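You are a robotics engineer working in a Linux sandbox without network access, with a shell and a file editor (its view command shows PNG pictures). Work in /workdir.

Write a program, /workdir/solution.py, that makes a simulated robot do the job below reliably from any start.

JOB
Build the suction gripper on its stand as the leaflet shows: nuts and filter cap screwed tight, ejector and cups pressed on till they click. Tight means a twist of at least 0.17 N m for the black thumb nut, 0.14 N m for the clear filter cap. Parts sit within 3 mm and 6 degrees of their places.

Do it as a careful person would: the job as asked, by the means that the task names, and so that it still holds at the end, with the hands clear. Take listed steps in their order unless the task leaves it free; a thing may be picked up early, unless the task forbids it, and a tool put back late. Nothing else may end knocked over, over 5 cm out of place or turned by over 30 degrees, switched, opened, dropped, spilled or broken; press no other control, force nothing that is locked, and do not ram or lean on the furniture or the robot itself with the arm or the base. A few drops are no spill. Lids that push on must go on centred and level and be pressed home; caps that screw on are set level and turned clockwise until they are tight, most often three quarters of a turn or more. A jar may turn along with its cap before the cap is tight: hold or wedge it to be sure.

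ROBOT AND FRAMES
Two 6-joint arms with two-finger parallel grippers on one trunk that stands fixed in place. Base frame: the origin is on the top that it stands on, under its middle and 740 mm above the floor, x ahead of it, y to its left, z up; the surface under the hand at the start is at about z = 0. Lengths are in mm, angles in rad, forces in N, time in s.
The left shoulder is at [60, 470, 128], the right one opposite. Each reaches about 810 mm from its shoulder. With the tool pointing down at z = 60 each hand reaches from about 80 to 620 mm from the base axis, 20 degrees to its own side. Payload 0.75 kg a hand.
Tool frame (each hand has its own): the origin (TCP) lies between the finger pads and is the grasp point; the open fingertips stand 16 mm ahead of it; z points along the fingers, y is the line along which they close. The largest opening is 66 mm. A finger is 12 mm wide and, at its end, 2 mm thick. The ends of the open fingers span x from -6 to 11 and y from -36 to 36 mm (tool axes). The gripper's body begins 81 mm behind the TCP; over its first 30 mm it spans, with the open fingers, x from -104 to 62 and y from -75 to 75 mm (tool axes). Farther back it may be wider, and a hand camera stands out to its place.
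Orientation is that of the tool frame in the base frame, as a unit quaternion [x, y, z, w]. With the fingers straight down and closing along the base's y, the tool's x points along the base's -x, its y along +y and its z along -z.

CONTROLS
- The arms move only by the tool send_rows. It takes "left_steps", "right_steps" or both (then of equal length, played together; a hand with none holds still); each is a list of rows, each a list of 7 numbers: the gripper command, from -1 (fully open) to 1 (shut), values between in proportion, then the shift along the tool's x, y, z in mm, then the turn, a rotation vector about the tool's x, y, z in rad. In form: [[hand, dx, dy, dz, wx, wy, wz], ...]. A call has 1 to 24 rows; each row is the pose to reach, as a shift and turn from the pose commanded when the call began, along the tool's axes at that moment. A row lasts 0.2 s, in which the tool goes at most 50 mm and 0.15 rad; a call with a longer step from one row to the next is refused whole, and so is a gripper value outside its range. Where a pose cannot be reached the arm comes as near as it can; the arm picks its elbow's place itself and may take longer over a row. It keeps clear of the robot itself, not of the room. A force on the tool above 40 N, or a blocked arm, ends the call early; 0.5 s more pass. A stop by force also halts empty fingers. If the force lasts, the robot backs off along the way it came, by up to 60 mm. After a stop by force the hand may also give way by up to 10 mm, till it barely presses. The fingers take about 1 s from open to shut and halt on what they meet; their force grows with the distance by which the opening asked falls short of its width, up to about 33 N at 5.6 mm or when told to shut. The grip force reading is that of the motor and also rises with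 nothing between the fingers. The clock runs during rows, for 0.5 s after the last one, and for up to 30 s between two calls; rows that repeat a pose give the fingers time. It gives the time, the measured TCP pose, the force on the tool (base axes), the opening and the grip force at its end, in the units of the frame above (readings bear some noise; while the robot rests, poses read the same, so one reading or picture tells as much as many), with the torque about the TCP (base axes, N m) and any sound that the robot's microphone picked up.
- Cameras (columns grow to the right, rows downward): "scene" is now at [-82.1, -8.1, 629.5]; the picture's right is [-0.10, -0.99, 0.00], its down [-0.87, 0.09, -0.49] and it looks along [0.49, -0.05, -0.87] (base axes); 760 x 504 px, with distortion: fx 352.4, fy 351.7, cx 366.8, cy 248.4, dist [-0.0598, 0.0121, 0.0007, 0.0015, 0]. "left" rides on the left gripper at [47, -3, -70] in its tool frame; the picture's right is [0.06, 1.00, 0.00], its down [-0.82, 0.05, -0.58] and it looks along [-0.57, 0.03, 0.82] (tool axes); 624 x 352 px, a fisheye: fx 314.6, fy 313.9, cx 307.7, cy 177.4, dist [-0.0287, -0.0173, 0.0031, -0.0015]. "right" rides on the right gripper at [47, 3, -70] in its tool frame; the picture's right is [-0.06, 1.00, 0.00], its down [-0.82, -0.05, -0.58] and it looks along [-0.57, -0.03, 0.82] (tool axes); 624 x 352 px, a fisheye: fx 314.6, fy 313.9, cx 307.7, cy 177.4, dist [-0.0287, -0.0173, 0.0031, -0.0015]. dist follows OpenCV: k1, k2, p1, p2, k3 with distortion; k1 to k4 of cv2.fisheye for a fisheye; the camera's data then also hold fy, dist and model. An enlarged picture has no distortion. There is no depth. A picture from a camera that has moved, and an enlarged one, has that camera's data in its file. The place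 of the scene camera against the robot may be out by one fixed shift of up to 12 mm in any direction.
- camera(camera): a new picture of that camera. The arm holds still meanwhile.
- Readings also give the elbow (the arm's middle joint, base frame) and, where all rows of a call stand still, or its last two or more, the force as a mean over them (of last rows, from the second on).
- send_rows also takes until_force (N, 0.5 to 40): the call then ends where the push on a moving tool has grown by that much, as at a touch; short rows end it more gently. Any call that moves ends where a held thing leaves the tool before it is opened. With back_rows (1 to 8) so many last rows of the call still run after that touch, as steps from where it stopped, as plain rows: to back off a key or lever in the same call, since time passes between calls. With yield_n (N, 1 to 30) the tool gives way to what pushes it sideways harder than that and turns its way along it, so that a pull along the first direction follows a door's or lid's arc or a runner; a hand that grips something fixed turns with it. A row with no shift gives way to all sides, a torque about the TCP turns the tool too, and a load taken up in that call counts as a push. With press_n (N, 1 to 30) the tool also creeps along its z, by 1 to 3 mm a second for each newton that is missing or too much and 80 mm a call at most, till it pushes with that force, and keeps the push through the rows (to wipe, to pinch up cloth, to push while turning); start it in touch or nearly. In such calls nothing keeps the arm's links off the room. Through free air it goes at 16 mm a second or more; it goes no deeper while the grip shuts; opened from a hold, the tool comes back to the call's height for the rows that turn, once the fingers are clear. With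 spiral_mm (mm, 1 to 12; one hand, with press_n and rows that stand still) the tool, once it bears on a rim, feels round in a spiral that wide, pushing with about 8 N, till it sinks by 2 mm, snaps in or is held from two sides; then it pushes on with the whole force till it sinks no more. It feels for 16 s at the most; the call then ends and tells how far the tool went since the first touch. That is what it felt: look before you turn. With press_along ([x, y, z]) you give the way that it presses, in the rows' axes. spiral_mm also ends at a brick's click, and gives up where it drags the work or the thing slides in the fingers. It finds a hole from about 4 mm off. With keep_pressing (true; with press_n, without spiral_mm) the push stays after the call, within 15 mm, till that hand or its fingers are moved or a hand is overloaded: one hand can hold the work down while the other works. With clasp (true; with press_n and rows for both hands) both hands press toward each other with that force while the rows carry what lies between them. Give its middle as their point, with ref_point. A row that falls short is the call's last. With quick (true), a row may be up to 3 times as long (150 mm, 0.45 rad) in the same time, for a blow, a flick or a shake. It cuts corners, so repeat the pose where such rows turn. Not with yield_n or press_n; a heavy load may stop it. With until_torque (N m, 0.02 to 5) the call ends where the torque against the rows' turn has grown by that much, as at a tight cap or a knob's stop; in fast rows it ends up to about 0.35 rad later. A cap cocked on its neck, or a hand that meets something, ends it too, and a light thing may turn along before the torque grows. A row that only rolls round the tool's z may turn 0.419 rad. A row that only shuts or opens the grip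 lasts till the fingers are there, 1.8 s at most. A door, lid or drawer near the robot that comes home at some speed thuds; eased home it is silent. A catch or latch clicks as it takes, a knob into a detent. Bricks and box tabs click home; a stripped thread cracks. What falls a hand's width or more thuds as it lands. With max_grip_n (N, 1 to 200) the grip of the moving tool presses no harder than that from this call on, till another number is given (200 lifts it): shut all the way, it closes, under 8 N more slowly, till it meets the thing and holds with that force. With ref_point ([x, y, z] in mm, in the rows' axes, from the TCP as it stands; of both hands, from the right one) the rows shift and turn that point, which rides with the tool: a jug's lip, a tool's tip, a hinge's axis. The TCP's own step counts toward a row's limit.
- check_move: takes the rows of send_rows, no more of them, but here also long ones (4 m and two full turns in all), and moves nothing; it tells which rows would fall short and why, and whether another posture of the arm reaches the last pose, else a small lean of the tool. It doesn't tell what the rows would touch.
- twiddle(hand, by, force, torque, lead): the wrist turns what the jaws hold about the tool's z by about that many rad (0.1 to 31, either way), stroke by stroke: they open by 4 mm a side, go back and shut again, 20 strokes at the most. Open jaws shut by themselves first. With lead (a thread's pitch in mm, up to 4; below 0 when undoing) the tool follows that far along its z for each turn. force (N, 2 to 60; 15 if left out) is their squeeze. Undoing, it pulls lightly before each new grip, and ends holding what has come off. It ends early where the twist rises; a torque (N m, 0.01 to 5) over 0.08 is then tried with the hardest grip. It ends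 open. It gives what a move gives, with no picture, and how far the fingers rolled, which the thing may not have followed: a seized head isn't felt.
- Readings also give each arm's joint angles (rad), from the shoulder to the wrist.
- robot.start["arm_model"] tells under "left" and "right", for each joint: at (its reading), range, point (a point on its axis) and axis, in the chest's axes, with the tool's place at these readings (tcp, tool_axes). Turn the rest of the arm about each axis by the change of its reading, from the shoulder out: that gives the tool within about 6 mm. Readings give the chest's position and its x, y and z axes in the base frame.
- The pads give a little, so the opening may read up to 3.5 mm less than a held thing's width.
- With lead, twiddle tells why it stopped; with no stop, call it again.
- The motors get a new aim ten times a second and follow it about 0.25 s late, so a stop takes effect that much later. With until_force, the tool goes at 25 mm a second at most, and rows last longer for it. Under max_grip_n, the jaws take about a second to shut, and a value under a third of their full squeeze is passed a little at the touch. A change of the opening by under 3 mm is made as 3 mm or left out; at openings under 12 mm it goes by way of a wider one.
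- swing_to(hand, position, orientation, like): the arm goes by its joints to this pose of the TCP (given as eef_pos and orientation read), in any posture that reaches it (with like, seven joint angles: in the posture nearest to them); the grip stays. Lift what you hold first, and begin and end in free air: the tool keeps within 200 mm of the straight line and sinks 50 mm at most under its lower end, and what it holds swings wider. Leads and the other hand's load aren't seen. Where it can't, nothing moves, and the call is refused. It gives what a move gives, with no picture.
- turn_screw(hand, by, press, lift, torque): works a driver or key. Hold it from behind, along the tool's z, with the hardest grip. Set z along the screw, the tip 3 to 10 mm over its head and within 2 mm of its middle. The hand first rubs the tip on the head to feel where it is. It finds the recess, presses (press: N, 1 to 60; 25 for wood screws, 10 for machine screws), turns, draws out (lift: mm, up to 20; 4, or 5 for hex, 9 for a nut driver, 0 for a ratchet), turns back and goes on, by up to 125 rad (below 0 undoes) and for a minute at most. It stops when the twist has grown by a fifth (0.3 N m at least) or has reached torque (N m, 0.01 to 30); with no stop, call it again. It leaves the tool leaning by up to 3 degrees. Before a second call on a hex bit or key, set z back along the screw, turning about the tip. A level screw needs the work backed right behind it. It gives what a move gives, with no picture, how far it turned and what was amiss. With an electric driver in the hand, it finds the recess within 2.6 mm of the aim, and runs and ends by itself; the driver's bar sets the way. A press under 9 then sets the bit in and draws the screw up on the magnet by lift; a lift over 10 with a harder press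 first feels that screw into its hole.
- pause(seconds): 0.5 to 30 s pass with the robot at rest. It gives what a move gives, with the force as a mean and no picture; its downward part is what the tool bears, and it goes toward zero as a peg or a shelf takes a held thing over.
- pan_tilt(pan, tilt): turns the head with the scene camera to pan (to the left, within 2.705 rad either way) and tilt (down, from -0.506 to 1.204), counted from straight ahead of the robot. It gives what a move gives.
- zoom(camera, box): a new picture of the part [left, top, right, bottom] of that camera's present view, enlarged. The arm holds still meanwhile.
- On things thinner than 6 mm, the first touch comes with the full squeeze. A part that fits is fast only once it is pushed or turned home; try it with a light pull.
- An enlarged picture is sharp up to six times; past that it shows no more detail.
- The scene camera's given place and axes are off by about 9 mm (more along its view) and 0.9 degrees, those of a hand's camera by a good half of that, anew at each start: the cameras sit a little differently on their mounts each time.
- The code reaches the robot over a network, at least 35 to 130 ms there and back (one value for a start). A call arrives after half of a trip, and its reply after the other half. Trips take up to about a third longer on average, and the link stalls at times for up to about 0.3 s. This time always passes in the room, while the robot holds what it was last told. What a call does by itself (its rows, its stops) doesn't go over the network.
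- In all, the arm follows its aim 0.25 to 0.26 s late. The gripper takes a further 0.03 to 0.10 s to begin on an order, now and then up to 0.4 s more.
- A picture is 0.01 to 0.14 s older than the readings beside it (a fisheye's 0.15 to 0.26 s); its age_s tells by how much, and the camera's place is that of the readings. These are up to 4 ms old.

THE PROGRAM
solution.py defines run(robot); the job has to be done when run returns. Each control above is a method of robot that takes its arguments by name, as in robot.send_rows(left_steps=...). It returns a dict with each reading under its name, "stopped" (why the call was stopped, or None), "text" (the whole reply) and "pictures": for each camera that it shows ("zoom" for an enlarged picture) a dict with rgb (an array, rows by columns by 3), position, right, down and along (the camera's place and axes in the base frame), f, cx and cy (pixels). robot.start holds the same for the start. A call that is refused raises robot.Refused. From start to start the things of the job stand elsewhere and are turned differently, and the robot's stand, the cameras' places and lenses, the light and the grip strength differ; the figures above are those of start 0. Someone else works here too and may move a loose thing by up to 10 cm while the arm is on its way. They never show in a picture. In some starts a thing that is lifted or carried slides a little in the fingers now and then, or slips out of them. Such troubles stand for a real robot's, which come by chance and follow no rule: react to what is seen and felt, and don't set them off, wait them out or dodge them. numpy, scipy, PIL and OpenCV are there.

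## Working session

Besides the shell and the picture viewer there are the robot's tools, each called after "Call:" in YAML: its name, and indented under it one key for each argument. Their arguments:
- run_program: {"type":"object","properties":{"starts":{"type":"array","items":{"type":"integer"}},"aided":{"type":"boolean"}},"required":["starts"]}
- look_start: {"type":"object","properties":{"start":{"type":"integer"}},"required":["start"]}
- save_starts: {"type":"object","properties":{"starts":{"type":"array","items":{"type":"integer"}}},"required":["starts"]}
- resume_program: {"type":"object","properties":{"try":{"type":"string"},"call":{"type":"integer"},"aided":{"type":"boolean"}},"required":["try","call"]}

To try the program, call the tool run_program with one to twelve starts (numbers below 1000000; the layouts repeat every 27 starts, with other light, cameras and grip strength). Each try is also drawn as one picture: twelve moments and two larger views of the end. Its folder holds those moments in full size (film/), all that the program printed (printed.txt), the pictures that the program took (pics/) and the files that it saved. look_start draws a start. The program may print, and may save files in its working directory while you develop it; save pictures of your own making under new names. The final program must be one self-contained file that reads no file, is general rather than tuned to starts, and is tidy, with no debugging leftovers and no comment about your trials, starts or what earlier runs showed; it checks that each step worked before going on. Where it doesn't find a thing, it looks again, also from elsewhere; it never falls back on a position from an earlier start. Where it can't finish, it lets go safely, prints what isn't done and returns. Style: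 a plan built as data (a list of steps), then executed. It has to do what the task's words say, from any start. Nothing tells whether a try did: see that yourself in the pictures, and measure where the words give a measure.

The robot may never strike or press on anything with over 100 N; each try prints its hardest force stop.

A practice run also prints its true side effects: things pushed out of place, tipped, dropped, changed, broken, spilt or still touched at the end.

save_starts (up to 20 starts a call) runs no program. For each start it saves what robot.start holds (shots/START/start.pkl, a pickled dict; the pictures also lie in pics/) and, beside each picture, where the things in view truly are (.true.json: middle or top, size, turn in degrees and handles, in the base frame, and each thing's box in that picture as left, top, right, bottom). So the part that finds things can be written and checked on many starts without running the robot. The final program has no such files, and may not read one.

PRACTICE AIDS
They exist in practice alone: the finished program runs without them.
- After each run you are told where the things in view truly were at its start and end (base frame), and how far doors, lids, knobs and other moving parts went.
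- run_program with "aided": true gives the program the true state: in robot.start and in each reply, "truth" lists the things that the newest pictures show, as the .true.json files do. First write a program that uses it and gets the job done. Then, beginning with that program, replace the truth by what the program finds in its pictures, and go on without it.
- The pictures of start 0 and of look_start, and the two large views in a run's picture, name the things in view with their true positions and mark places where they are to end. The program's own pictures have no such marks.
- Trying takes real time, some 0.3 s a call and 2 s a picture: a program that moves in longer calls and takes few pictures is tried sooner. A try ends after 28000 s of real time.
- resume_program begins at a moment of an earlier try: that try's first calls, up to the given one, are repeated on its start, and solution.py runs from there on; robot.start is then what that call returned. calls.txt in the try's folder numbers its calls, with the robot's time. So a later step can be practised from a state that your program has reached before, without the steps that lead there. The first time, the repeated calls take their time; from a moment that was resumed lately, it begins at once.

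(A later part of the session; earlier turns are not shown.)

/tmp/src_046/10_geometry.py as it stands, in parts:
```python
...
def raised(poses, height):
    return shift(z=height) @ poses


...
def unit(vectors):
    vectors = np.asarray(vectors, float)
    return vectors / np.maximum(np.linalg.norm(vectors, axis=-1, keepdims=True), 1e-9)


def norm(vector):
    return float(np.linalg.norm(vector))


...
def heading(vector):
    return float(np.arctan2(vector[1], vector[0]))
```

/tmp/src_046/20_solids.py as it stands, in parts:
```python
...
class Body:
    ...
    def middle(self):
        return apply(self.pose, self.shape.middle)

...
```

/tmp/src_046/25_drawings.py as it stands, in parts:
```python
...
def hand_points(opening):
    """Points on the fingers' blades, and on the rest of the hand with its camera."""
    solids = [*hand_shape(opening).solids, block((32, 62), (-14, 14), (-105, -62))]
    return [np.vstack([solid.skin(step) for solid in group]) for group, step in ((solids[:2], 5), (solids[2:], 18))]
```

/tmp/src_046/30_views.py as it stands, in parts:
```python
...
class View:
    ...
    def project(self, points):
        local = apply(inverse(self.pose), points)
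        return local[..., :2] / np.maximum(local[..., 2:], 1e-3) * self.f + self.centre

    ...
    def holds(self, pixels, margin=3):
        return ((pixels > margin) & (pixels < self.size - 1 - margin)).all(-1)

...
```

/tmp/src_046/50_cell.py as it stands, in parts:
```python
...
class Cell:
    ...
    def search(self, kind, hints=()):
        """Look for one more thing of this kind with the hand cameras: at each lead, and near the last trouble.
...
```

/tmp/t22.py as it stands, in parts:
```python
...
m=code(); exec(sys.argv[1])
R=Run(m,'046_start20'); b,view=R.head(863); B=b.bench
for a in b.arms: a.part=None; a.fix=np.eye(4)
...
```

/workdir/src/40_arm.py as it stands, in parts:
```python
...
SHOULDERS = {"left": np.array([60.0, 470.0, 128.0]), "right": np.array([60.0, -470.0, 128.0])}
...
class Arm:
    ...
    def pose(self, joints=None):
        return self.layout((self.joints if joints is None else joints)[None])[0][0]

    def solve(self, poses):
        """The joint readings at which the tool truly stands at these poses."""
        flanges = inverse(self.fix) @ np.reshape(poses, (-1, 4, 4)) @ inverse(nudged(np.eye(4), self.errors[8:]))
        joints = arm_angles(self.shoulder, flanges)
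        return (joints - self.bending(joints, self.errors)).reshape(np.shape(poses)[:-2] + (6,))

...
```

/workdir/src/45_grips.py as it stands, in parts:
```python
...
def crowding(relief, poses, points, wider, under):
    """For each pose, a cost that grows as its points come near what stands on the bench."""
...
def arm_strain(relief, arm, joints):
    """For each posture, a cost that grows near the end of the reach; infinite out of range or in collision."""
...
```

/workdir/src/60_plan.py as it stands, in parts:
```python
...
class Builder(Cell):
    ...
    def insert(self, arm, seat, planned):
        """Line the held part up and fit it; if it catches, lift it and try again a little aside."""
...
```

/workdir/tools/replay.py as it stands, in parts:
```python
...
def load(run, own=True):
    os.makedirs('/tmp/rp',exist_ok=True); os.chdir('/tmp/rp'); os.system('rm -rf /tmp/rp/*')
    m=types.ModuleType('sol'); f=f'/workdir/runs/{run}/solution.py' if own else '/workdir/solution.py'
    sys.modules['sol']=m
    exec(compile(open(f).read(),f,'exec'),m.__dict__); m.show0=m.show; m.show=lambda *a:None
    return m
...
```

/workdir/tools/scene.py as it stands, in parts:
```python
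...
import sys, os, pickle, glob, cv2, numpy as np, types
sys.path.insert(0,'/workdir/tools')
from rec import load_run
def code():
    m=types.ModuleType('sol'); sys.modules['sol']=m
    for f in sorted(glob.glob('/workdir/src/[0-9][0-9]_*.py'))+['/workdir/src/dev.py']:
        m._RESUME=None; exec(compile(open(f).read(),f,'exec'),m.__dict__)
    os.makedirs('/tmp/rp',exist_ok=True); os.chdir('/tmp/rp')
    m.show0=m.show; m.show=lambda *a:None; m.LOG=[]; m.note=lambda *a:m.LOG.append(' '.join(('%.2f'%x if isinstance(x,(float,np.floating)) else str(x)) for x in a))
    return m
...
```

```bash
cd /workdir && free -m; cat /sys/fs/cgroup/memory.max /sys/fs/cgroup/memory.peak /sys/fs/cgroup/memory.events 2>/dev/null; dmesg 2>/dev/null | tail -5; df -h /workdir /tmp | cat; du -sh runs; cat src/30_views.py
```

```text
               total        used        free      shared  buff/cache   available
Mem:            3984         346        3681          13         161        3638
Swap:              0           0           0
Filesystem      Size  Used Avail Use% Mounted on
/dev/vda        252G   17G   65G  21% /
/dev/vda        252G   17G   65G  21% /
15G	runs
# ---------------------------------------------------------------- pictures and model fitting

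BENCH_COLOUR = np.array([135.0, 152.0, 141.0])
FAINTEST_EDGE = 0.09
DRAWS = np.vstack([np.zeros(6), np.random.default_rng(0).normal(size=(3000, 6))])


def neutral(warm, cool):
    return [(0.055 + 0.6 * warm + 0.4 * cool) / 0.06, (0.13 - warm) / 0.1, (cool + 0.2) / 0.1, (0.25 - cool) / 0.1]


# Each test takes log(red / green), log(blue / green) and the log of the brightness against the bench's.
PAINT_TESTS = {
    "red": lambda warm, cool, level: [(warm - 2 * cool - 0.6) / 0.35, (warm - 0.42) / 0.2],
    "yellow": lambda warm, cool, level: [(-0.33 - cool) / 0.25, (0.45 - warm) / 0.2, (warm + 0.08) / 0.1],
    "blue": lambda warm, cool, level: [(cool - warm - 0.4) / 0.3],
    "pink": lambda warm, cool, level: [(warm - 0.12) / 0.12, (cool + 0.02) / 0.06, (0.65 - warm) / 0.2],
    "dark": lambda warm, cool, level: [(-0.66 - level) / 0.4, (0.2 - np.abs(warm)) / 0.15, (0.2 - np.abs(cool)) / 0.15],
    "light": lambda warm, cool, level: [(level + 0.2) / 0.3, *neutral(warm, cool)],
    "grey": lambda warm, cool, level: neutral(warm, cool),
    "bench": lambda warm, cool, level: [-neutral(warm, cool)[0], (0.08 - cool) / 0.1, (cool + 0.3) / 0.1],
}


class View:
    """An enlarged (pinhole) picture, with the pose of its camera in the base frame and what rides with it."""

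    def __init__(self, picture, pose, balance=(1.0, 1.0, 1.0)):
        self.rgb = picture["rgb"].astype(np.float32) * np.float32(balance)
        self.f, self.centre = picture["f"], np.array([picture["cx"], picture["cy"]])
        self.size = np.array(self.rgb.shape[1::-1])
        self.pose, self.riders = pose, []
        self.tone = cv2.GaussianBlur(np.sqrt(self.rgb + 4), (0, 0), 0.8)
        self.maps = {}

    @property
    def covers(self):
        return [Body(rider.shape, self.pose @ rider.pose) for rider in self.riders]

    def white_balance(self):
        """The gains that give the bench top its usual colour."""
        r, g, b = colours = np.log(self.rgb[::3, ::3].reshape(-1, 3).T + 6)
        green = (g - 0.6 * r - 0.4 * b > 0.04) & (b - r < 0.35) & (g > 4.2)
        return BENCH_COLOUR / (np.exp(np.median(colours[:, green], 1)) - 6) if green.mean() > 0.05 else np.ones(3)

    def project(self, points):
        local = apply(inverse(self.pose), points)
        return local[..., :2] / np.maximum(local[..., 2:], 1e-3) * self.f + self.centre

    def rays(self, pixels):
        flat = (np.asarray(pixels, float) - self.centre) / self.f
        return np.concatenate([flat, np.ones_like(flat[..., :1])], -1) @ self.pose[:3, :3].T

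    def on_level(self, pixels, z):
        rays = self.rays(pixels)
        return self.pose[:3, 3] + rays * (z - self.pose[2, 3]) / np.minimum(rays[..., 2:], -1e-3)

    def scale(self, point):
        """Pixels per mm at this point."""
        return self.f / max(apply(inverse(self.pose), point)[2], 20.0)

    def holds(self, pixels, margin=3):
        return ((pixels > margin) & (pixels < self.size - 1 - margin)).all(-1)

    def behind(self, points, body, depth=0.0):
        """Which points the body hides, if they lay deeper by so much along their lines of sight."""
        back, eye = inverse(body.pose), self.pose[:3, 3]
        return body.shape.hides(apply(back, points + depth * unit(points - eye)), apply(back, eye))

    def share_seen(self, body, others):
        """How much of the body lies in the picture, with nothing known in front of it."""
        points = apply(body.pose, body.shape.dots)
        seen = self.holds(self.project(points))
        for other in (*others, *self.covers):
            if other is not body and seen.any():
                seen &= ~self.behind(points, other, -2.0)
        return seen.mean()

    def paint(self, name):
        """How much each pixel looks like this paint, from 0 to 1."""
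        if "colour" not in self.maps:
            r, g, b = cv2.split(np.log(cv2.GaussianBlur(self.rgb, (0, 0), 1.0) + 6))
            self.maps["colour"] = r - g, b - g, (r + g + b) / 3 - np.log(BENCH_COLOUR.mean() + 6)
        if name not in self.maps:
            self.maps[name] = np.clip(np.minimum.reduce(PAINT_TESTS[name](*self.maps["colour"])) + 0.5, 0, 1)
        return self.maps[name]

    def grain(self, blur):
        """The direction (as a doubled angle) and clarity of the edges round each pixel."""
        blur = 1.5 ** round(np.log(max(blur, 1)) / np.log(1.5))
        if "grain" not in self.maps:
            gx, gy = (cv2.Sobel(self.tone, cv2.CV_32F, a, 1 - a, scale=1 / 8) for a in (1, 0))
            xx, yy, xy = (cv2.transform(a * b, np.ones((1, 3))) for a, b in ((gx, gx), (gy, gy), (gx, gy)))
            self.maps["grain"] = np.dstack([xx - yy, 2 * xy]) / (xx + yy + 0.15 ** 2)[..., None]
        if blur not in self.maps:
            self.maps[blur] = cv2.GaussianBlur(self.maps["grain"], (0, 0), blur) * max(1, blur / 2)
        return self.maps[blur]

    def edges(self, body, others=(), step=6.0):
        """The body's edges that this view should show: local points, pixels, outward normals, paints."""
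        local_eye = apply(inverse(body.pose), self.pose[:3, 3])
        spacing = max(step / self.scale(body.middle), body.shape.radius / 90)
        points, tangents, outs, paints = body.shape.edges(local_eye, spacing)
        world = apply(body.pose, points)
        pixels = self.project(world)
        keep = np.flatnonzero(self.holds(pixels))
        keep = keep[~body.shape.hides((points + 0.25 * outs)[keep], local_eye)]
        lifted = apply(body.pose, points + 0.25 * outs)
        for other in (*others, *self.covers):
            if other is not body and len(keep):
                keep = keep[~self.behind(lifted[keep], other)]
        along = self.project(world[keep] + 0.1 * tangents[keep] @ body.pose[:3, :3].T) - pixels[keep]
        normals = unit(along[:, ::-1] * [1, -1])
        outward = ((self.project(lifted[keep]) - pixels[keep]) * normals).sum(1)
        return points[keep], pixels[keep], normals * np.where(outward < 0, -1, 1)[:, None], paints[keep]

    def sample(self, image, pixels):
        return cv2.remap(image, pixels.astype(np.float32), None, cv2.INTER_LINEAR, borderMode=cv2.BORDER_REPLICATE)

    def steps_across(self, pixels, normals, reach):
        """The three clearest steps in tone along each normal: their offsets and strengths."""
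        offsets = np.arange(-reach - 2, reach + 3.0)
        line = pixels[:, None] + offsets[:, None] * normals[:, None]
        aside = (normals[:, ::-1] * [1, -1])[:, None] * 1.3
        tones = sum(self.sample(self.tone, line + k * aside) for k in (-1, 0, 1)) / 3
        slope = np.linalg.norm(tones[:, 2:] - tones[:, :-2], axis=2) / 2
        before, middle, after = slope[:, :-2], slope[:, 1:-1], slope[:, 2:]
        peaks = np.where((middle >= before) & (middle > after), middle, 0)
        place = offsets[2:-2] + 0.5 * (before - after) / np.minimum(before - 2 * middle + after, -1e-6)
        best = np.argsort(-peaks, 1)[:, :3]
        strength = np.take_along_axis(peaks, best, 1)
        strength[(strength < FAINTEST_EDGE) | (strength < 0.25 * strength[:, :1])] = 0
        return np.take_along_axis(place, best, 1), strength


class Sketch:
    """The edges that one picture shows of a body, pinned to its shape, by which it can be followed."""

    def __init__(self, view, body):
        points, pixels, normals, _ = view.edges(body, step=3.0)
        places, strengths = view.steps_across(pixels, normals, 3) if len(points) else np.zeros((2, 0, 1))
        relative, clear = inverse(view.pose) @ body.pose, strengths[:, 0] > 0.2
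        outs, tangents = (flat @ relative[:2, :3] for flat in (normals, normals[:, ::-1] * [1, -1]))
        points = points + outs * places[:, :1] * apply(relative, points)[:, 2:] / view.f
        self.marks = points[clear], tangents[clear], outs[clear], np.zeros(clear.sum(), int)
        self.middle, self.radius = body.shape.middle, body.shape.radius
        self.score = max(score(view, Body(self, body.pose)), 0.2)

    def edges(self, eye, step):
        return self.marks

    @staticmethod
    def hides(points, eye):
        return np.zeros(len(points), bool)


def stiffness(spread):
    """Information matrix of independent spreads (mm, mm, mm, degrees, degrees, degrees)."""
    return np.diag(1 / (np.array(spread, float) * [1, 1, 1, DEGREE, DEGREE, DEGREE]) ** 2)


def fit(views, bodies, free, others=(), reaches=(10, 5, 3), anchors=None):
    """Move the free bodies and views until the bodies' edges lie on the edges in the pictures.

    free maps a body or view to the information matrix, along its own axes, that ties it to its anchor, or else
    to its present pose. Returns the joint information matrix.
    """
    movers = list(free)
    anchors = [(anchors or {}).get(mover, mover.pose) for mover in movers]
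    prior = block_diag(*free.values())
    information = prior
    for reach in reaches:
        marks = []
        for view in views:
            for body in bodies:
                points, pixels, normals, _ = view.edges(body, (*bodies, *others))
                if len(points):
                    places, strengths = view.steps_across(pixels, normals, reach)
                    levels = (pixels * normals).sum(1)[:, None] + places
                    marks.append((view, body, points, normals, levels, strengths))
        for width in np.geomspace(reach * 1.3, max(reach * 0.45, 1.4), 5):
            information = prior.copy()
            pull = prior @ np.concatenate([offset(m.pose, a) for m, a in zip(movers, anchors)])
            for view, body, points, normals, levels, strengths in marks:
                relative = inverse(view.pose) @ body.pose
                local = apply(relative, points)
                flat = local[:, :2] / local[:, 2:]
                misses = ((flat * view.f + view.centre) * normals).sum(1)[:, None] - levels
                trust = np.clip(1 - (misses / width) ** 2, 0, 1) ** 2 * np.minimum(strengths / 0.35, 1)
                pick = trust.argmax(1)[:, None]
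                miss, weight = (np.take_along_axis(v, pick, 1)[:, 0] for v in (misses, trust))
                slope = np.c_[normals, -(normals * flat).sum(1)] * view.f / local[:, 2:]
                rows = np.zeros((len(points), 6 * len(movers)))
                if body in free:
                    own, k = slope @ relative[:3, :3], 6 * movers.index(body)
                    rows[:, k:k + 6] = np.c_[own, np.cross(points, own)]
                if view in free:
                    k = 6 * movers.index(view)
                    rows[:, k:k + 6] = -np.c_[slope, np.cross(local, slope)]
                weight = weight / (0.35 * width) ** 2 * min(1, 80 / max(weight.sum(), 1))
                information += rows.T @ (rows * weight[:, None])
                pull += rows.T @ (miss * weight)
            step = -np.linalg.solve(information, pull)
            for k, mover in enumerate(movers):
                mover.pose = nudged(mover.pose, step[6 * k:6 * k + 6])
    return information


def camera_pose(picture):
    axes = np.c_[picture["right"], picture["down"], picture["along"]]
    return frame(Rotation.from_matrix(axes).as_matrix(), picture["position"])


def stitched(pictures):
    """One picture made of enlargements from a camera that stood still."""
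    f = np.mean([picture["f"] for picture in pictures])
    spans = np.array([(np.array([(0, 0), p["rgb"].shape[1::-1]]) - [p["cx"], p["cy"]]) * f / p["f"] for p in pictures])
    low = spans[:, 0].min(0)
    width, height = (spans[:, 1].max(0) - low).astype(int)
    canvas = np.zeros((height, width, 3), np.uint8)
    for picture, (corner, _) in zip(pictures, spans):
        placing = np.c_[np.eye(2) * f / picture["f"], corner - low]
        cv2.warpAffine(picture["rgb"], placing, (width, height), canvas, cv2.INTER_LINEAR, cv2.BORDER_TRANSPARENT)
    return dict(pictures[0], rgb=canvas, f=f, cx=-low[0], cy=-low[1])


def agreement(view, bodies, moves, blur, others=()):
    """For each rigid move of the bodies, how well their edges and paints agree with the picture (1 is perfect)."""
    marks = [view.edges(body, (*bodies, *others)) for body in bodies]
    points = np.vstack([apply(body.pose, mark[0]) for body, mark in zip(bodies, marks)])
    normals, paints = (np.concatenate([mark[k] for mark in marks]) for k in (2, 3))
    if len(points) < 4:
        return np.zeros(len(moves))
    seen = (inverse(view.pose) @ moves).astype(np.float32)
    local = points.astype(np.float32) @ seen[:, :3, :3].transpose(0, 2, 1) + seen[:, None, :3, 3]
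    pixels = local[..., :2] / np.maximum(local[..., 2:], 1) * np.float32(view.f) + view.centre.astype(np.float32)
    weights = np.c_[normals[:, 0] ** 2 - normals[:, 1] ** 2, 2 * normals[:, 0] * normals[:, 1]].astype(np.float32)
    lines = (np.einsum("mpk,pk->mp", view.sample(view.grain(blur), pixels), weights) * view.holds(pixels)).sum(1)
    contrast = 0
    for paint in set(paints) - {0}:
        edge, out = pixels[:, paints == paint], normals[paints == paint].astype(np.float32) * (1.5 + blur)
        inside, outside = (view.sample(view.paint(PAINTS[paint]), edge + way * out) for way in (-1, 1))
        contrast = contrast + (inside - 0.7 * outside).sum(1)
    return 0.6 * lines / (len(points) + 6) + 0.5 * contrast / ((paints > 0).sum() + 4)


def score(view, body, others=()):
    return float(agreement(view, [body], np.eye(4)[None], np.clip(0.5 * view.scale(body.middle), 1, 1.5), others)[0])


def shifts(reach, step):
    """Moves that cover a level disc."""
    marks = np.arange(-round(reach / step), round(reach / step) + 1) * step
    return np.array([shift(x, y) for x in marks for y in marks if np.hypot(x, y) <= reach + step / 2])


def tied(body, spread, axes=np.eye(3)):
    """The information matrix for a body whose middle may shift and turn by these spreads along the given axes."""
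    turn = axes.T @ body.pose[:3, :3]
    lever = np.cross(np.eye(3), body.shape.middle).T
    motion = np.block([[turn, turn @ lever], [0 * turn, turn]])
    return motion.T @ stiffness(spread) @ motion


def locate(view, bodies, mover, information, others=(), loose=()):
    """Find the pose of the mover, which is the view or the one body, within the spread that its information allows.

    Loose bodies may give a little meanwhile. Returns the bodies' agreement there, and the information then.
    """
    start, root = mover.pose, np.linalg.cholesky(np.linalg.inv(information))
    middles = np.array([body.middle for body in bodies])
    depth = max(np.linalg.norm(middles - view.pose[:3, 3], axis=1).min(), 80)
    lever = depth if mover is view else mover.shape.radius
    spread = np.linalg.norm(root * np.repeat([1, lever], 3)[:, None]) * view.f / depth / 1.5
    best, share = np.zeros(6), 1.3
    while share * spread > 2.5:
        draws = best + share * DRAWS[:3000 if share > 1 and spread > 10 else 900]
        steps = draws @ root.T
        nudges = np.tile(np.eye(4), (len(steps), 1, 1))
        nudges[:, :3, :3], nudges[:, :3, 3] = Rotation.from_rotvec(steps[:, 3:]).as_matrix(), steps[:, :3]
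        moves = mover.pose @ np.linalg.inv(start @ nudges) if mover is view else start @ nudges @ inverse(mover.pose)
        scores = agreement(view, bodies, moves, np.clip(share * spread / 4, 1.5, 8), others)
        choice = (scores - 0.003 * (draws ** 2).sum(1)).argmax()
        best, mover.pose, share = draws[choice], start @ nudges[choice], share * 0.42
    kept = {body: body.pose for body in loose}
    free = {mover: information} | {body: tied(body, (0.8, 0.8, 0.2, 0.05, 0.05, 0.25)) for body in loose}
    known = fit([view], bodies, free, others, (6, 4, 2), {mover: start})
    result = float(agreement(view, bodies, np.eye(4)[None], 1.5, others)[0])
    for body, pose in kept.items():
        body.pose = pose
    return result, np.linalg.inv(np.linalg.inv(known)[:6, :6])


def pursue(view, body, spreads, axes, others, enough):
    """Fit a body that is about where it is thought to be, within ever wider spreads till its score is enough."""
    start, tries = body.pose, []
    for spread in spreads:
        body.pose = start
        result, _ = locate(view, [body], body, tied(body, spread, axes), others)
        tries.append((result - 0.08 * enough * len(tries), result, body.pose))
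        if result > enough:
            break
    _, result, body.pose = max(tries, key=lambda entry: entry[0])
    _DEV['tries'] = [round(t[1], 2) for t in tries]  #DEV
    return result
```

```bash
cd /workdir && sed -e "s/046_start20/050_start124/; s/R.head(863)/R.head(800)/" /tmp/t22.py > /tmp/t23.py; cat >> /tmp/t23.py <<'E'
    arm=b.arms[1]
    tools=(t.pose@grips).reshape(-1,4,4); tilt=np.degrees(np.arccos(-tools[:,2,2].clip(-1,1))); ok=(tilt<62)&(np.abs(tools[:,2,1])<22*m.DEGREE)
    W=np.repeat([h.width for h in holds],24); H=np.repeat(np.arange(len(holds)),24)
    for i in np.flatnonzero(ok):
        blades,body=m.hand_points(round(W[i]+5)); T=tools[i][None]
        cb=m.crowding(rel,T,blades,0,1.5)[0]; cB=m.crowding(rel,T,body,6,6)[0]
        if np.isfinite(cb):
            J=arm.solve(T); J2=arm.solve(m.raised(T,55))
            print(holds[H[i]][:2],'z',T[0,:3,2].round(2),cb,cB,m.arm_strain(rel,arm,J),m.arm_strain(rel,arm,J2),J[0].round(2).tolist())
    uv=view.project(t.middle[None])[0].astype(int)
    c=np.clip(view.rgb[:,:,::-1],0,255).astype(np.uint8)[uv[1]-200:uv[1]+250,uv[0]-300:uv[0]+300]
    cv2.imwrite('/tmp/a.png',cv2.resize(c,None,fx=1.5,fy=1.5,interpolation=cv2.INTER_CUBIC))
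E
python3 /tmp/t23.py pass | sed 's/np.float64//g' > /tmp/o; head -14 /tmp/o; tail -n +15 /tmp/o | awk 'NR%4==0' | head -50; wc -l /tmp/o
```

```text
[('wide tray', array([ 258.9, -359.4,   -0. ]), (-89.9)), ('long tray', array([ 366.6, -389.3,   -0.1]), (-97.0))]
[]
[ 198.3 -408.8   10.5] [-0.1 -1.   0. ] 0.6991501463784111 [6, 8]
   (0, 0, 17) 8 [inf inf] n 96 blades 0 body 2 both 0
   (0, 0, 17) 12 [inf inf] n 96 blades 0 body 6 both 0
   (0, 0, 13.5) 10 [inf inf] n 18 blades 2 body 3 both 0
   (0, 0, 13.5) 15 [inf inf] n 18 blades 3 body 3 both 0
   (0, 0, 4) 11 [inf inf] n 96 blades 0 body 19 both 0
   (0, 0, 4) 14 [inf inf] n 96 blades 1 body 19 both 0
   (0, 0, 23) 14 [inf inf] n 96 blades 0 body 4 both 0
   inf ((0, 0, 17), 8)
((0, 0, 13.5), 10) z [-0. -0. -1.] 5.0 inf [1.2] [0.6] [0.49, -0.41, 2.75, -0.07, 0.81, -2.55]
((0, 0, 13.5), 10) z [-0. -0. -1.] 5.0 inf [1.1] [0.6] [0.47, -0.38, 2.73, -0.08, 0.81, 0.57]
((0, 0, 13.5), 15) z [-0.3  0.  -1. ] 5.0 inf [1.2] [0.7] [0.33, -0.23, 2.6, 0.06, 1.0, -2.79]
17 /tmp/o
```

View /tmp/a.png

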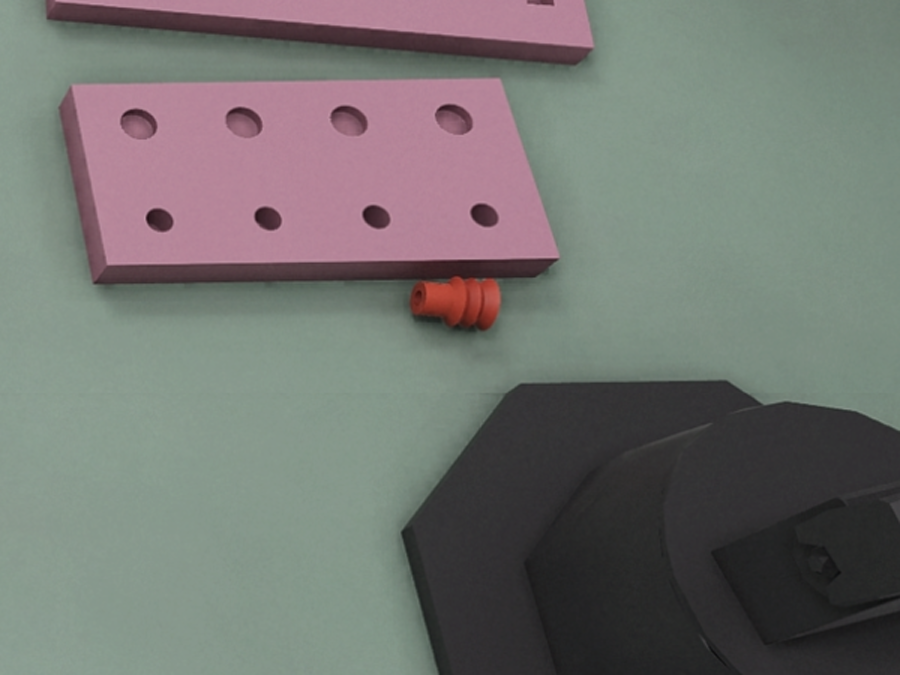

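```bash
cd /workdir && cat exp/self.py; for r in $(grep -l "check_move" runs/*/calls.txt | cut -d/ -f2); do echo $r $(grep -c check_move runs/$r/calls.txt); done
```

```text
def run(robot):
    import pickle
    arm = Arm(robot, 'right'); rng = np.random.default_rng(0); out = []
    origin = arm.stated(arm.joints)
    while len(out) < 700:
        near_mast = len(out) % 4 == 3
        a = rng.uniform(-0.6, 2.0); r = rng.uniform(110, 240)
        p = arm.shoulder * [1, 1, 0] + [r * np.cos(a), r * np.sin(a), rng.uniform(10, 60)]
        if near_mast: a = rng.uniform(-1.7, 0.6); r = rng.uniform(70, 200); p = np.array([r * np.cos(a), r * np.sin(a), rng.uniform(10, 60)])
        t = rng.uniform(0, 50) * DEGREE; b = rng.uniform(0, 2 * np.pi)
        pose = frame(rot_z(b) @ rot_y(t * rng.choice([-1, 1])) @ FINGERS_DOWN, p)
        j = arm_angles(arm.shoulder, pose[None])[0]
        if not in_range(j): continue
        path = np.linspace(arm.joints, arm_angles(arm.shoulder, raised(pose, 150)[None])[0], 8)[1:]
        poses = [*arm_layout(arm.shoulder, path)[0], raised(pose, 60), pose]
        try: rep = robot.check_move(right_steps=[[-0.3, *offset(q, origin).tolist()] for q in poses])
        except robot.Refused as e: print(e); continue
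        out.append((pose, j, rep['text']))
    pickle.dump(out, open('self.pkl', 'wb'))
    for o in out[:3]: print(o[2][:400])
032_start30 700
```

```bash
cd /workdir && cat > /tmp/t24.py <<'E'
import sys,re,collections; sys.path.insert(0,'/workdir/tools')
from scene import *
m=code(); out=pickle.load(open('/workdir/runs/032_start30/self.pkl','rb'))
print(collections.Counter(re.sub(r'[\d.]+','#',o[2])[:230] for o in out).most_common(8))
E
python3 /tmp/t24.py; ls -t /tmp/*.py | head -40; grep -l "self.pkl" /tmp/*.py tools/* exp/*
```

```text
[('every row is in reach', 400), ("right hand would fall short: row # (row #: the arm would meet the robot's body; short by # mm and # rad; no clear posture reaches the last pose from here)", 52), ("right hand would fall short: row #, # (row #: the arm would meet the robot's body; short by # mm and # rad; no clear posture reaches the last pose from here)", 47), ('right hand would fall short: row #, #, # (row #: joint # at its end (# is at the shoulder); short by # mm and # rad; another posture of the arm reaches the last pose)', 36), ("right hand would fall short: row # (row #: the arm would meet the robot's body; short by # mm and # rad; no clear posture reaches the last pose from here; it does with the tool turned by [-#, #, #] rad about the base axes)", 24), ('right hand would fall short: row #, #, #, # (row #: joint # at its end (# is at the shoulder); short by # mm and # rad; another posture of the arm reaches the last pose)', 23), ("right hand would fall short: row # (row #: the arm would meet the robot's body; short by # mm and # rad; no clear posture reaches the last pose from here; it does with the tool turned by [-#, #, -#] rad about the base axes)", 19), ("right hand would fall short: row # (row #: the arm would meet the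 robot's body; short by # mm and # rad; no clear posture reaches the last pose from here; it does with the tool turned by [#, #, #] rad about the base axes)", 7)]
/tmp/t24.py
/tmp/t23.py
/tmp/mem.py
/tmp/e.py
/tmp/mc5.py
/tmp/t22.py
/tmp/mc4.py
/tmp/x.py
/tmp/st3.py
/tmp/st2.py
/tmp/st1.py
/tmp/final_045.py
/tmp/mc3.py
/tmp/t21.py
/tmp/t20.py
/tmp/t13.py
/tmp/mc2.py
/tmp/mc.py
/tmp/t12.py
/tmp/t11.py
/tmp/t10.py
/tmp/t9.py
/tmp/t8.py
/tmp/t7.py
/tmp/t6.py
/tmp/t5.py
/tmp/t4.py
/tmp/t3.py
/tmp/t2.py
/tmp/t1.py
/tmp/l2.py
/tmp/lf.py
/tmp/s.py
/tmp/rr.py
/tmp/t.py
/tmp/s1.py
/tmp/r1.py
/tmp/crop.py
/tmp/d2.py
/tmp/d1.py
/tmp/s.py
/tmp/t24.py
exp/self.py
```

```bash
cd /workdir && cat > /tmp/t24.py <<'E'
import sys,re,collections; sys.path.insert(0,'/workdir/tools')
from scene import *
m=code(); out=pickle.load(open('/workdir/runs/032_start30/self.pkl','rb'))
D=[(p,j,t) for k,(p,j,t) in enumerate(out) if k%4!=3 and 'joint' not in t]
P=np.array([d[0] for d in D]); bad=np.array(['body' in d[2] for d in D]); sh=m.SHOULDERS['right']
short=np.array([float(re.search(r'short by ([\d.]+)',d[2])[1]) if 'body' in d[2] else 0 for d in D])
print(len(D),bad.sum())
blades,body=m.hand_points(43)
def rad(pts,h):
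    W=pts@P[:,:3,:3].transpose(0,2,1)+P[:,None,:3,3]; r=np.linalg.norm(W[...,:2]-sh[:2],axis=2); return np.where(W[...,2]<h,r,999).min(1)
def best(x,name):
    T=np.arange(40,260,1.); e=[((x<t)!=bad).sum() for t in T]; t=T[np.argmin(e)]
    print(name,'thr',t,'errors',min(e),'| ok min',np.sort(x[~bad])[:6].round(),'bad max',np.sort(x[bad])[-6:].round())
allp=np.vstack([blades,body])
for h in (50,76,100,134,999): best(rad(allp,h),'all h%d'%h)
best(rad(blades,999),'blades')
for z in (16,0,-20,-40,-60,-81,-120): best(rad(np.array([[0,0,z]]),999),'axis %d'%z)
best(rad(np.array([[0,0,z] for z in range(-200,17,8)]),999),'axis line')
best(rad(np.array([[0,y,z] for z in range(-80,17,8) for y in (-22,22)]),999),'finger lines')
best(rad(np.array([[0,y,z] for z in range(-80,17,8) for y in (-33,33)]),999),'finger lines 33')
x=np.linalg.norm(P[:,:2,3]-sh[:2],axis=1); vert=P[:,2,2]<-0.93
for i in np.argsort(x):
    if vert[i] and 125<x[i]<175:
        o=m.unit(np.r_[P[i,:2,3]-sh[:2],0]); print('r %.0f z %.0f  x.out %+.1f  z.out %+.2f az %.0f'%(x[i],P[i,2,3],P[i,:3,0]@o,P[i,:3,2]@o,np.degrees(m.heading(o))),'BAD %.0f'%short[i] if bad[i] else '', 'min76 %.0f'%rad(allp,76)[i])
E
python3 /tmp/t24.py
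```

```text
474 165
all h50 thr 127.0 errors 26 | ok min [115. 116. 117. 122. 123. 123.] bad max [138. 138. 139. 140. 186. 194.]
all h76 thr 117.0 errors 13 | ok min [114. 115. 115. 115. 116. 117.] bad max [120. 120. 122. 122. 124. 126.]
all h100 thr 111.0 errors 26 | ok min [ 86.  89.  92.  97.  98. 102.] bad max [115. 116. 117. 117. 120. 124.]
all h134 thr 109.0 errors 38 | ok min [46. 58. 58. 60. 73. 75.] bad max [110. 111. 112. 113. 117. 124.]
all h999 thr 104.0 errors 50 | ok min [35. 54. 55. 57. 58. 58.] bad max [110. 110. 111. 112. 117. 124.]
blades thr 127.0 errors 27 | ok min [114. 116. 117. 119. 119. 120.] bad max [145. 148. 155. 157. 186. 205.]
axis 16 thr 157.0 errors 59 | ok min [124. 131. 132. 135. 142. 143.] bad max [200. 203. 211. 214. 236. 237.]
axis 0 thr 156.0 errors 52 | ok min [133. 136. 137. 140. 147. 149.] bad max [195. 198. 205. 208. 229. 233.]
axis -20 thr 164.0 errors 44 | ok min [140. 141. 144. 150. 151. 151.] bad max [189. 191. 197. 200. 221. 226.]
axis -40 thr 166.0 errors 37 | ok min [143. 145. 146. 155. 157. 157.] bad max [183. 186. 191. 193. 213. 220.]
axis -60 thr 170.0 errors 36 | ok min [140. 146. 150. 154. 157. 158.] bad max [182. 183. 185. 187. 205. 214.]
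axis -81 thr 178.0 errors 43 | ok min [135. 149. 151. 153. 155. 157.] bad max [180. 182. 183. 193. 197. 207.]
axis -120 thr 174.0 errors 60 | ok min [126. 145. 146. 147. 153. 153.] bad max [196. 199. 200. 200. 207. 214.]
axis line thr 151.0 errors 57 | ok min [107. 124. 127. 131. 131. 132.] bad max [171. 173. 175. 175. 175. 183.]
finger lines thr 138.0 errors 37 | ok min [123. 124. 124. 126. 129. 130.] bad max [157. 160. 161. 161. 185. 205.]
finger lines 33 thr 129.0 errors 35 | ok min [120. 120. 121. 123. 125. 125.] bad max [146. 149. 150. 151. 179. 204.]
r 127 z 28  x.out -0.6  z.out -0.20 az 36 BAD 10 min76 84
r 128 z 46  x.out +0.5  z.out -0.15 az 38 BAD 54 min76 89
r 128 z 21  x.out -0.4  z.out -0.08 az 65 BAD 20 min76 75
r 128 z 56  x.out +0.9  z.out -0.05 az 77 BAD 30 min76 106
r 128 z 50  x.out -0.7  z.out -0.16 az -20 BAD 54 min76 97
r 129 z 49  x.out -0.0  z.out +0.00 az -31 BAD 56 min76 87
r 129 z 44  x.out +0.5  z.out -0.10 az -20 BAD 60 min76 88
r 129 z 30  x.out +0.1  z.out -0.02 az -28 BAD 14 min76 78
r 131 z 30  x.out -0.9  z.out -0.29 az 28 BAD 9 min76 109
r 132 z 50  x.out -0.0  z.out +0.00 az 45 BAD 50 min76 90
r 132 z 53  x.out -0.4  z.out +0.11 az -2 BAD 50 min76 85
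r 133 z 31  x.out +0.2  z.out -0.04 az -18 BAD 12 min76 80
r 133 z 47  x.out -0.4  z.out -0.03 az 88 BAD 59 min76 90
r 134 z 45  x.out -0.1  z.out +0.04 az 66 BAD 58 min76 84
r 135 z 45  x.out +0.1  z.out -0.00 az 20 BAD 54 min76 88
r 135 z 32  x.out +0.7  z.out -0.01 az 36 BAD 5 min76 86
r 135 z 57  x.out -0.9  z.out +0.13 az -28 BAD 44 min76 106
r 135 z 51  x.out -0.8  z.out -0.18 az -15 BAD 49 min76 107
r 136 z 57  x.out -0.9  z.out -0.30 az 24 BAD 37 min76 117
r 136 z 39  x.out +0.8  z.out -0.20 az -30 BAD 61 min76 107
r 136 z 59  x.out +0.3  z.out +0.08 az -34 BAD 43 min76 93
r 136 z 59  x.out -0.9  z.out -0.23 az -11  min76 114
r 137 z 12  x.out -0.5  z.out -0.05 az 62 BAD 30 min76 83
r 137 z 32  x.out -1.0  z.out -0.14 az 108  min76 117
r 138 z 46  x.out -0.9  z.out +0.09 az -30 BAD 32 min76 102
r 139 z 46  x.out -0.0  z.out +0.00 az 96 BAD 61 min76 94
r 140 z 41  x.out -0.6  z.out +0.06 az 109 BAD 7 min76 82
r 140 z 16  x.out -0.3  z.out -0.13 az 107 BAD 31 min76 90
r 140 z 26  x.out +0.9  z.out -0.07 az -31 BAD 32 min76 107
r 140 z 43  x.out -0.5  z.out +0.04 az 106 BAD 4 min76 90
r 141 z 27  x.out +0.5  z.out -0.17 az 45 BAD 13 min76 95
r 142 z 59  x.out +0.9  z.out +0.18 az 30 BAD 12 min76 112
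r 142 z 19  x.out -0.2  z.out +0.01 az -23 BAD 23 min76 89
r 144 z 30  x.out +0.3  z.out -0.07 az 13 BAD 7 min76 91
r 145 z 12  x.out +0.6  z.out +0.01 az 61 BAD 58 min76 89
r 145 z 36  x.out -0.2  z.out -0.03 az 38 BAD 63 min76 96
r 146 z 56  x.out -0.5  z.out -0.19 az 75 BAD 15 min76 112
r 147 z 47  x.out +0.8  z.out -0.24 az -6  min76 118
r 147 z 35  x.out +0.8  z.out -0.18 az -9 BAD 34 min76 113
r 147 z 44  x.out -0.4  z.out -0.14 az 10 BAD 49 min76 107
r 148 z 32  x.out -0.1  z.out +0.01 az 61 BAD 59 min76 97
r 148 z 59  x.out -0.7  z.out -0.03 az -12 BAD 34 min76 114
r 149 z 35  x.out +0.3  z.out +0.01 az 47 BAD 61 min76 94
r 149 z 33  x.out -0.5  z.out -0.14 az 10 BAD 53 min76 101
r 149 z 56  x.out +0.5  z.out -0.08 az 81 BAD 19 min76 112
r 150 z 59  x.out -0.9  z.out -0.35 az 36  min76 131
r 150 z 10  x.out -0.1  z.out -0.00 az 24 BAD 26 min76 100
r 151 z 54  x.out -0.3  z.out +0.08 az 71 BAD 19 min76 105
r 152 z 21  x.out +0.9  z.out -0.20 az -24  min76 125
r 153 z 25  x.out -0.2  z.out +0.03 az 45 BAD 6 min76 101
r 153 z 56  x.out -0.7  z.out -0.20 az 72  min76 123
r 154 z 30  x.out -0.6  z.out +0.11 az 2 BAD 46 min76 95
r 154 z 29  x.out -0.8  z.out -0.31 az 32  min76 127
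r 154 z 26  x.out -0.8  z.out -0.09 az 89  min76 115
r 155 z 60  x.out -0.9  z.out +0.25 az 42  min76 123
r 155 z 31  x.out -0.6  z.out +0.11 az 9 BAD 36 min76 96
r 156 z 19  x.out -0.6  z.out -0.02 az 67 BAD 28 min76 102
r 156 z 39  x.out +0.1  z.out +0.03 az 71 BAD 28 min76 105
r 156 z 23  x.out +0.4  z.out -0.04 az -1 BAD 44 min76 102
r 158 z 52  x.out -0.7  z.out -0.00 az 6  min76 120
r 158 z 26  x.out -0.8  z.out +0.02 az 42 BAD 10 min76 114
r 159 z 41  x.out -0.6  z.out +0.14 az 92 BAD 36 min76 99
r 160 z 18  x.out -0.8  z.out -0.29 az -23  min76 134
r 162 z 35  x.out -0.9  z.out +0.01 az 45  min76 119
r 162 z 35  x.out +0.1  z.out -0.02 az 73 BAD 4 min76 112
r 162 z 44  x.out +1.0  z.out +0.14 az 107  min76 133
r 163 z 40  x.out -0.2  z.out +0.07 az 29 BAD 36 min76 108
r 164 z 59  x.out -0.6  z.out +0.21 az 110 BAD 15 min76 120
r 164 z 28  x.out -0.6  z.out -0.02 az 45 BAD 25 min76 112
r 165 z 44  x.out -0.4  z.out +0.11 az 114 BAD 32 min76 105
r 166 z 51  x.out +0.9  z.out +0.04 az -11  min76 137
r 166 z 52  x.out +0.9  z.out +0.07 az 112  min76 137
r 166 z 20  x.out -0.4  z.out +0.11 az 3 BAD 36 min76 105
r 167 z 59  x.out +0.7  z.out -0.27 az 78  min76 139
r 167 z 12  x.out -0.6  z.out -0.10 az 84  min76 118
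r 168 z 12  x.out +1.0  z.out -0.02 az -15  min76 136
r 168 z 50  x.out +0.6  z.out +0.14 az -1  min76 115
r 168 z 59  x.out +0.6  z.out -0.04 az 20  min76 134
r 169 z 58  x.out +0.9  z.out +0.19 az 101  min76 138
r 169 z 30  x.out -0.3  z.out +0.06 az -18 BAD 36 min76 111
r 169 z 40  x.out +0.2  z.out +0.01 az 18 BAD 12 min76 120
r 170 z 42  x.out -0.0  z.out +0.01 az -29 BAD 18 min76 122
r 171 z 32  x.out +0.8  z.out -0.28 az 40  min76 144
r 171 z 28  x.out -0.9  z.out -0.19 az 10  min76 144
r 172 z 55  x.out +0.1  z.out +0.02 az 80  min76 129
r 172 z 31  x.out +0.5  z.out +0.21 az -23 BAD 34 min76 106
r 172 z 14  x.out +0.6  z.out -0.15 az 17  min76 125
r 173 z 40  x.out +0.5  z.out +0.04 az -34 BAD 18 min76 122
r 173 z 58  x.out -0.1  z.out +0.02 az 58  min76 134
r 174 z 51  x.out -1.0  z.out +0.16 az 68  min76 155
r 174 z 17  x.out -0.2  z.out +0.08 az 68 BAD 29 min76 119
r 174 z 46  x.out -0.8  z.out -0.23 az 92  min76 148
r 174 z 37  x.out +0.8  z.out -0.15 az -3  min76 139
r 175 z 34  x.out -0.3  z.out -0.04 az 8  min76 121
```

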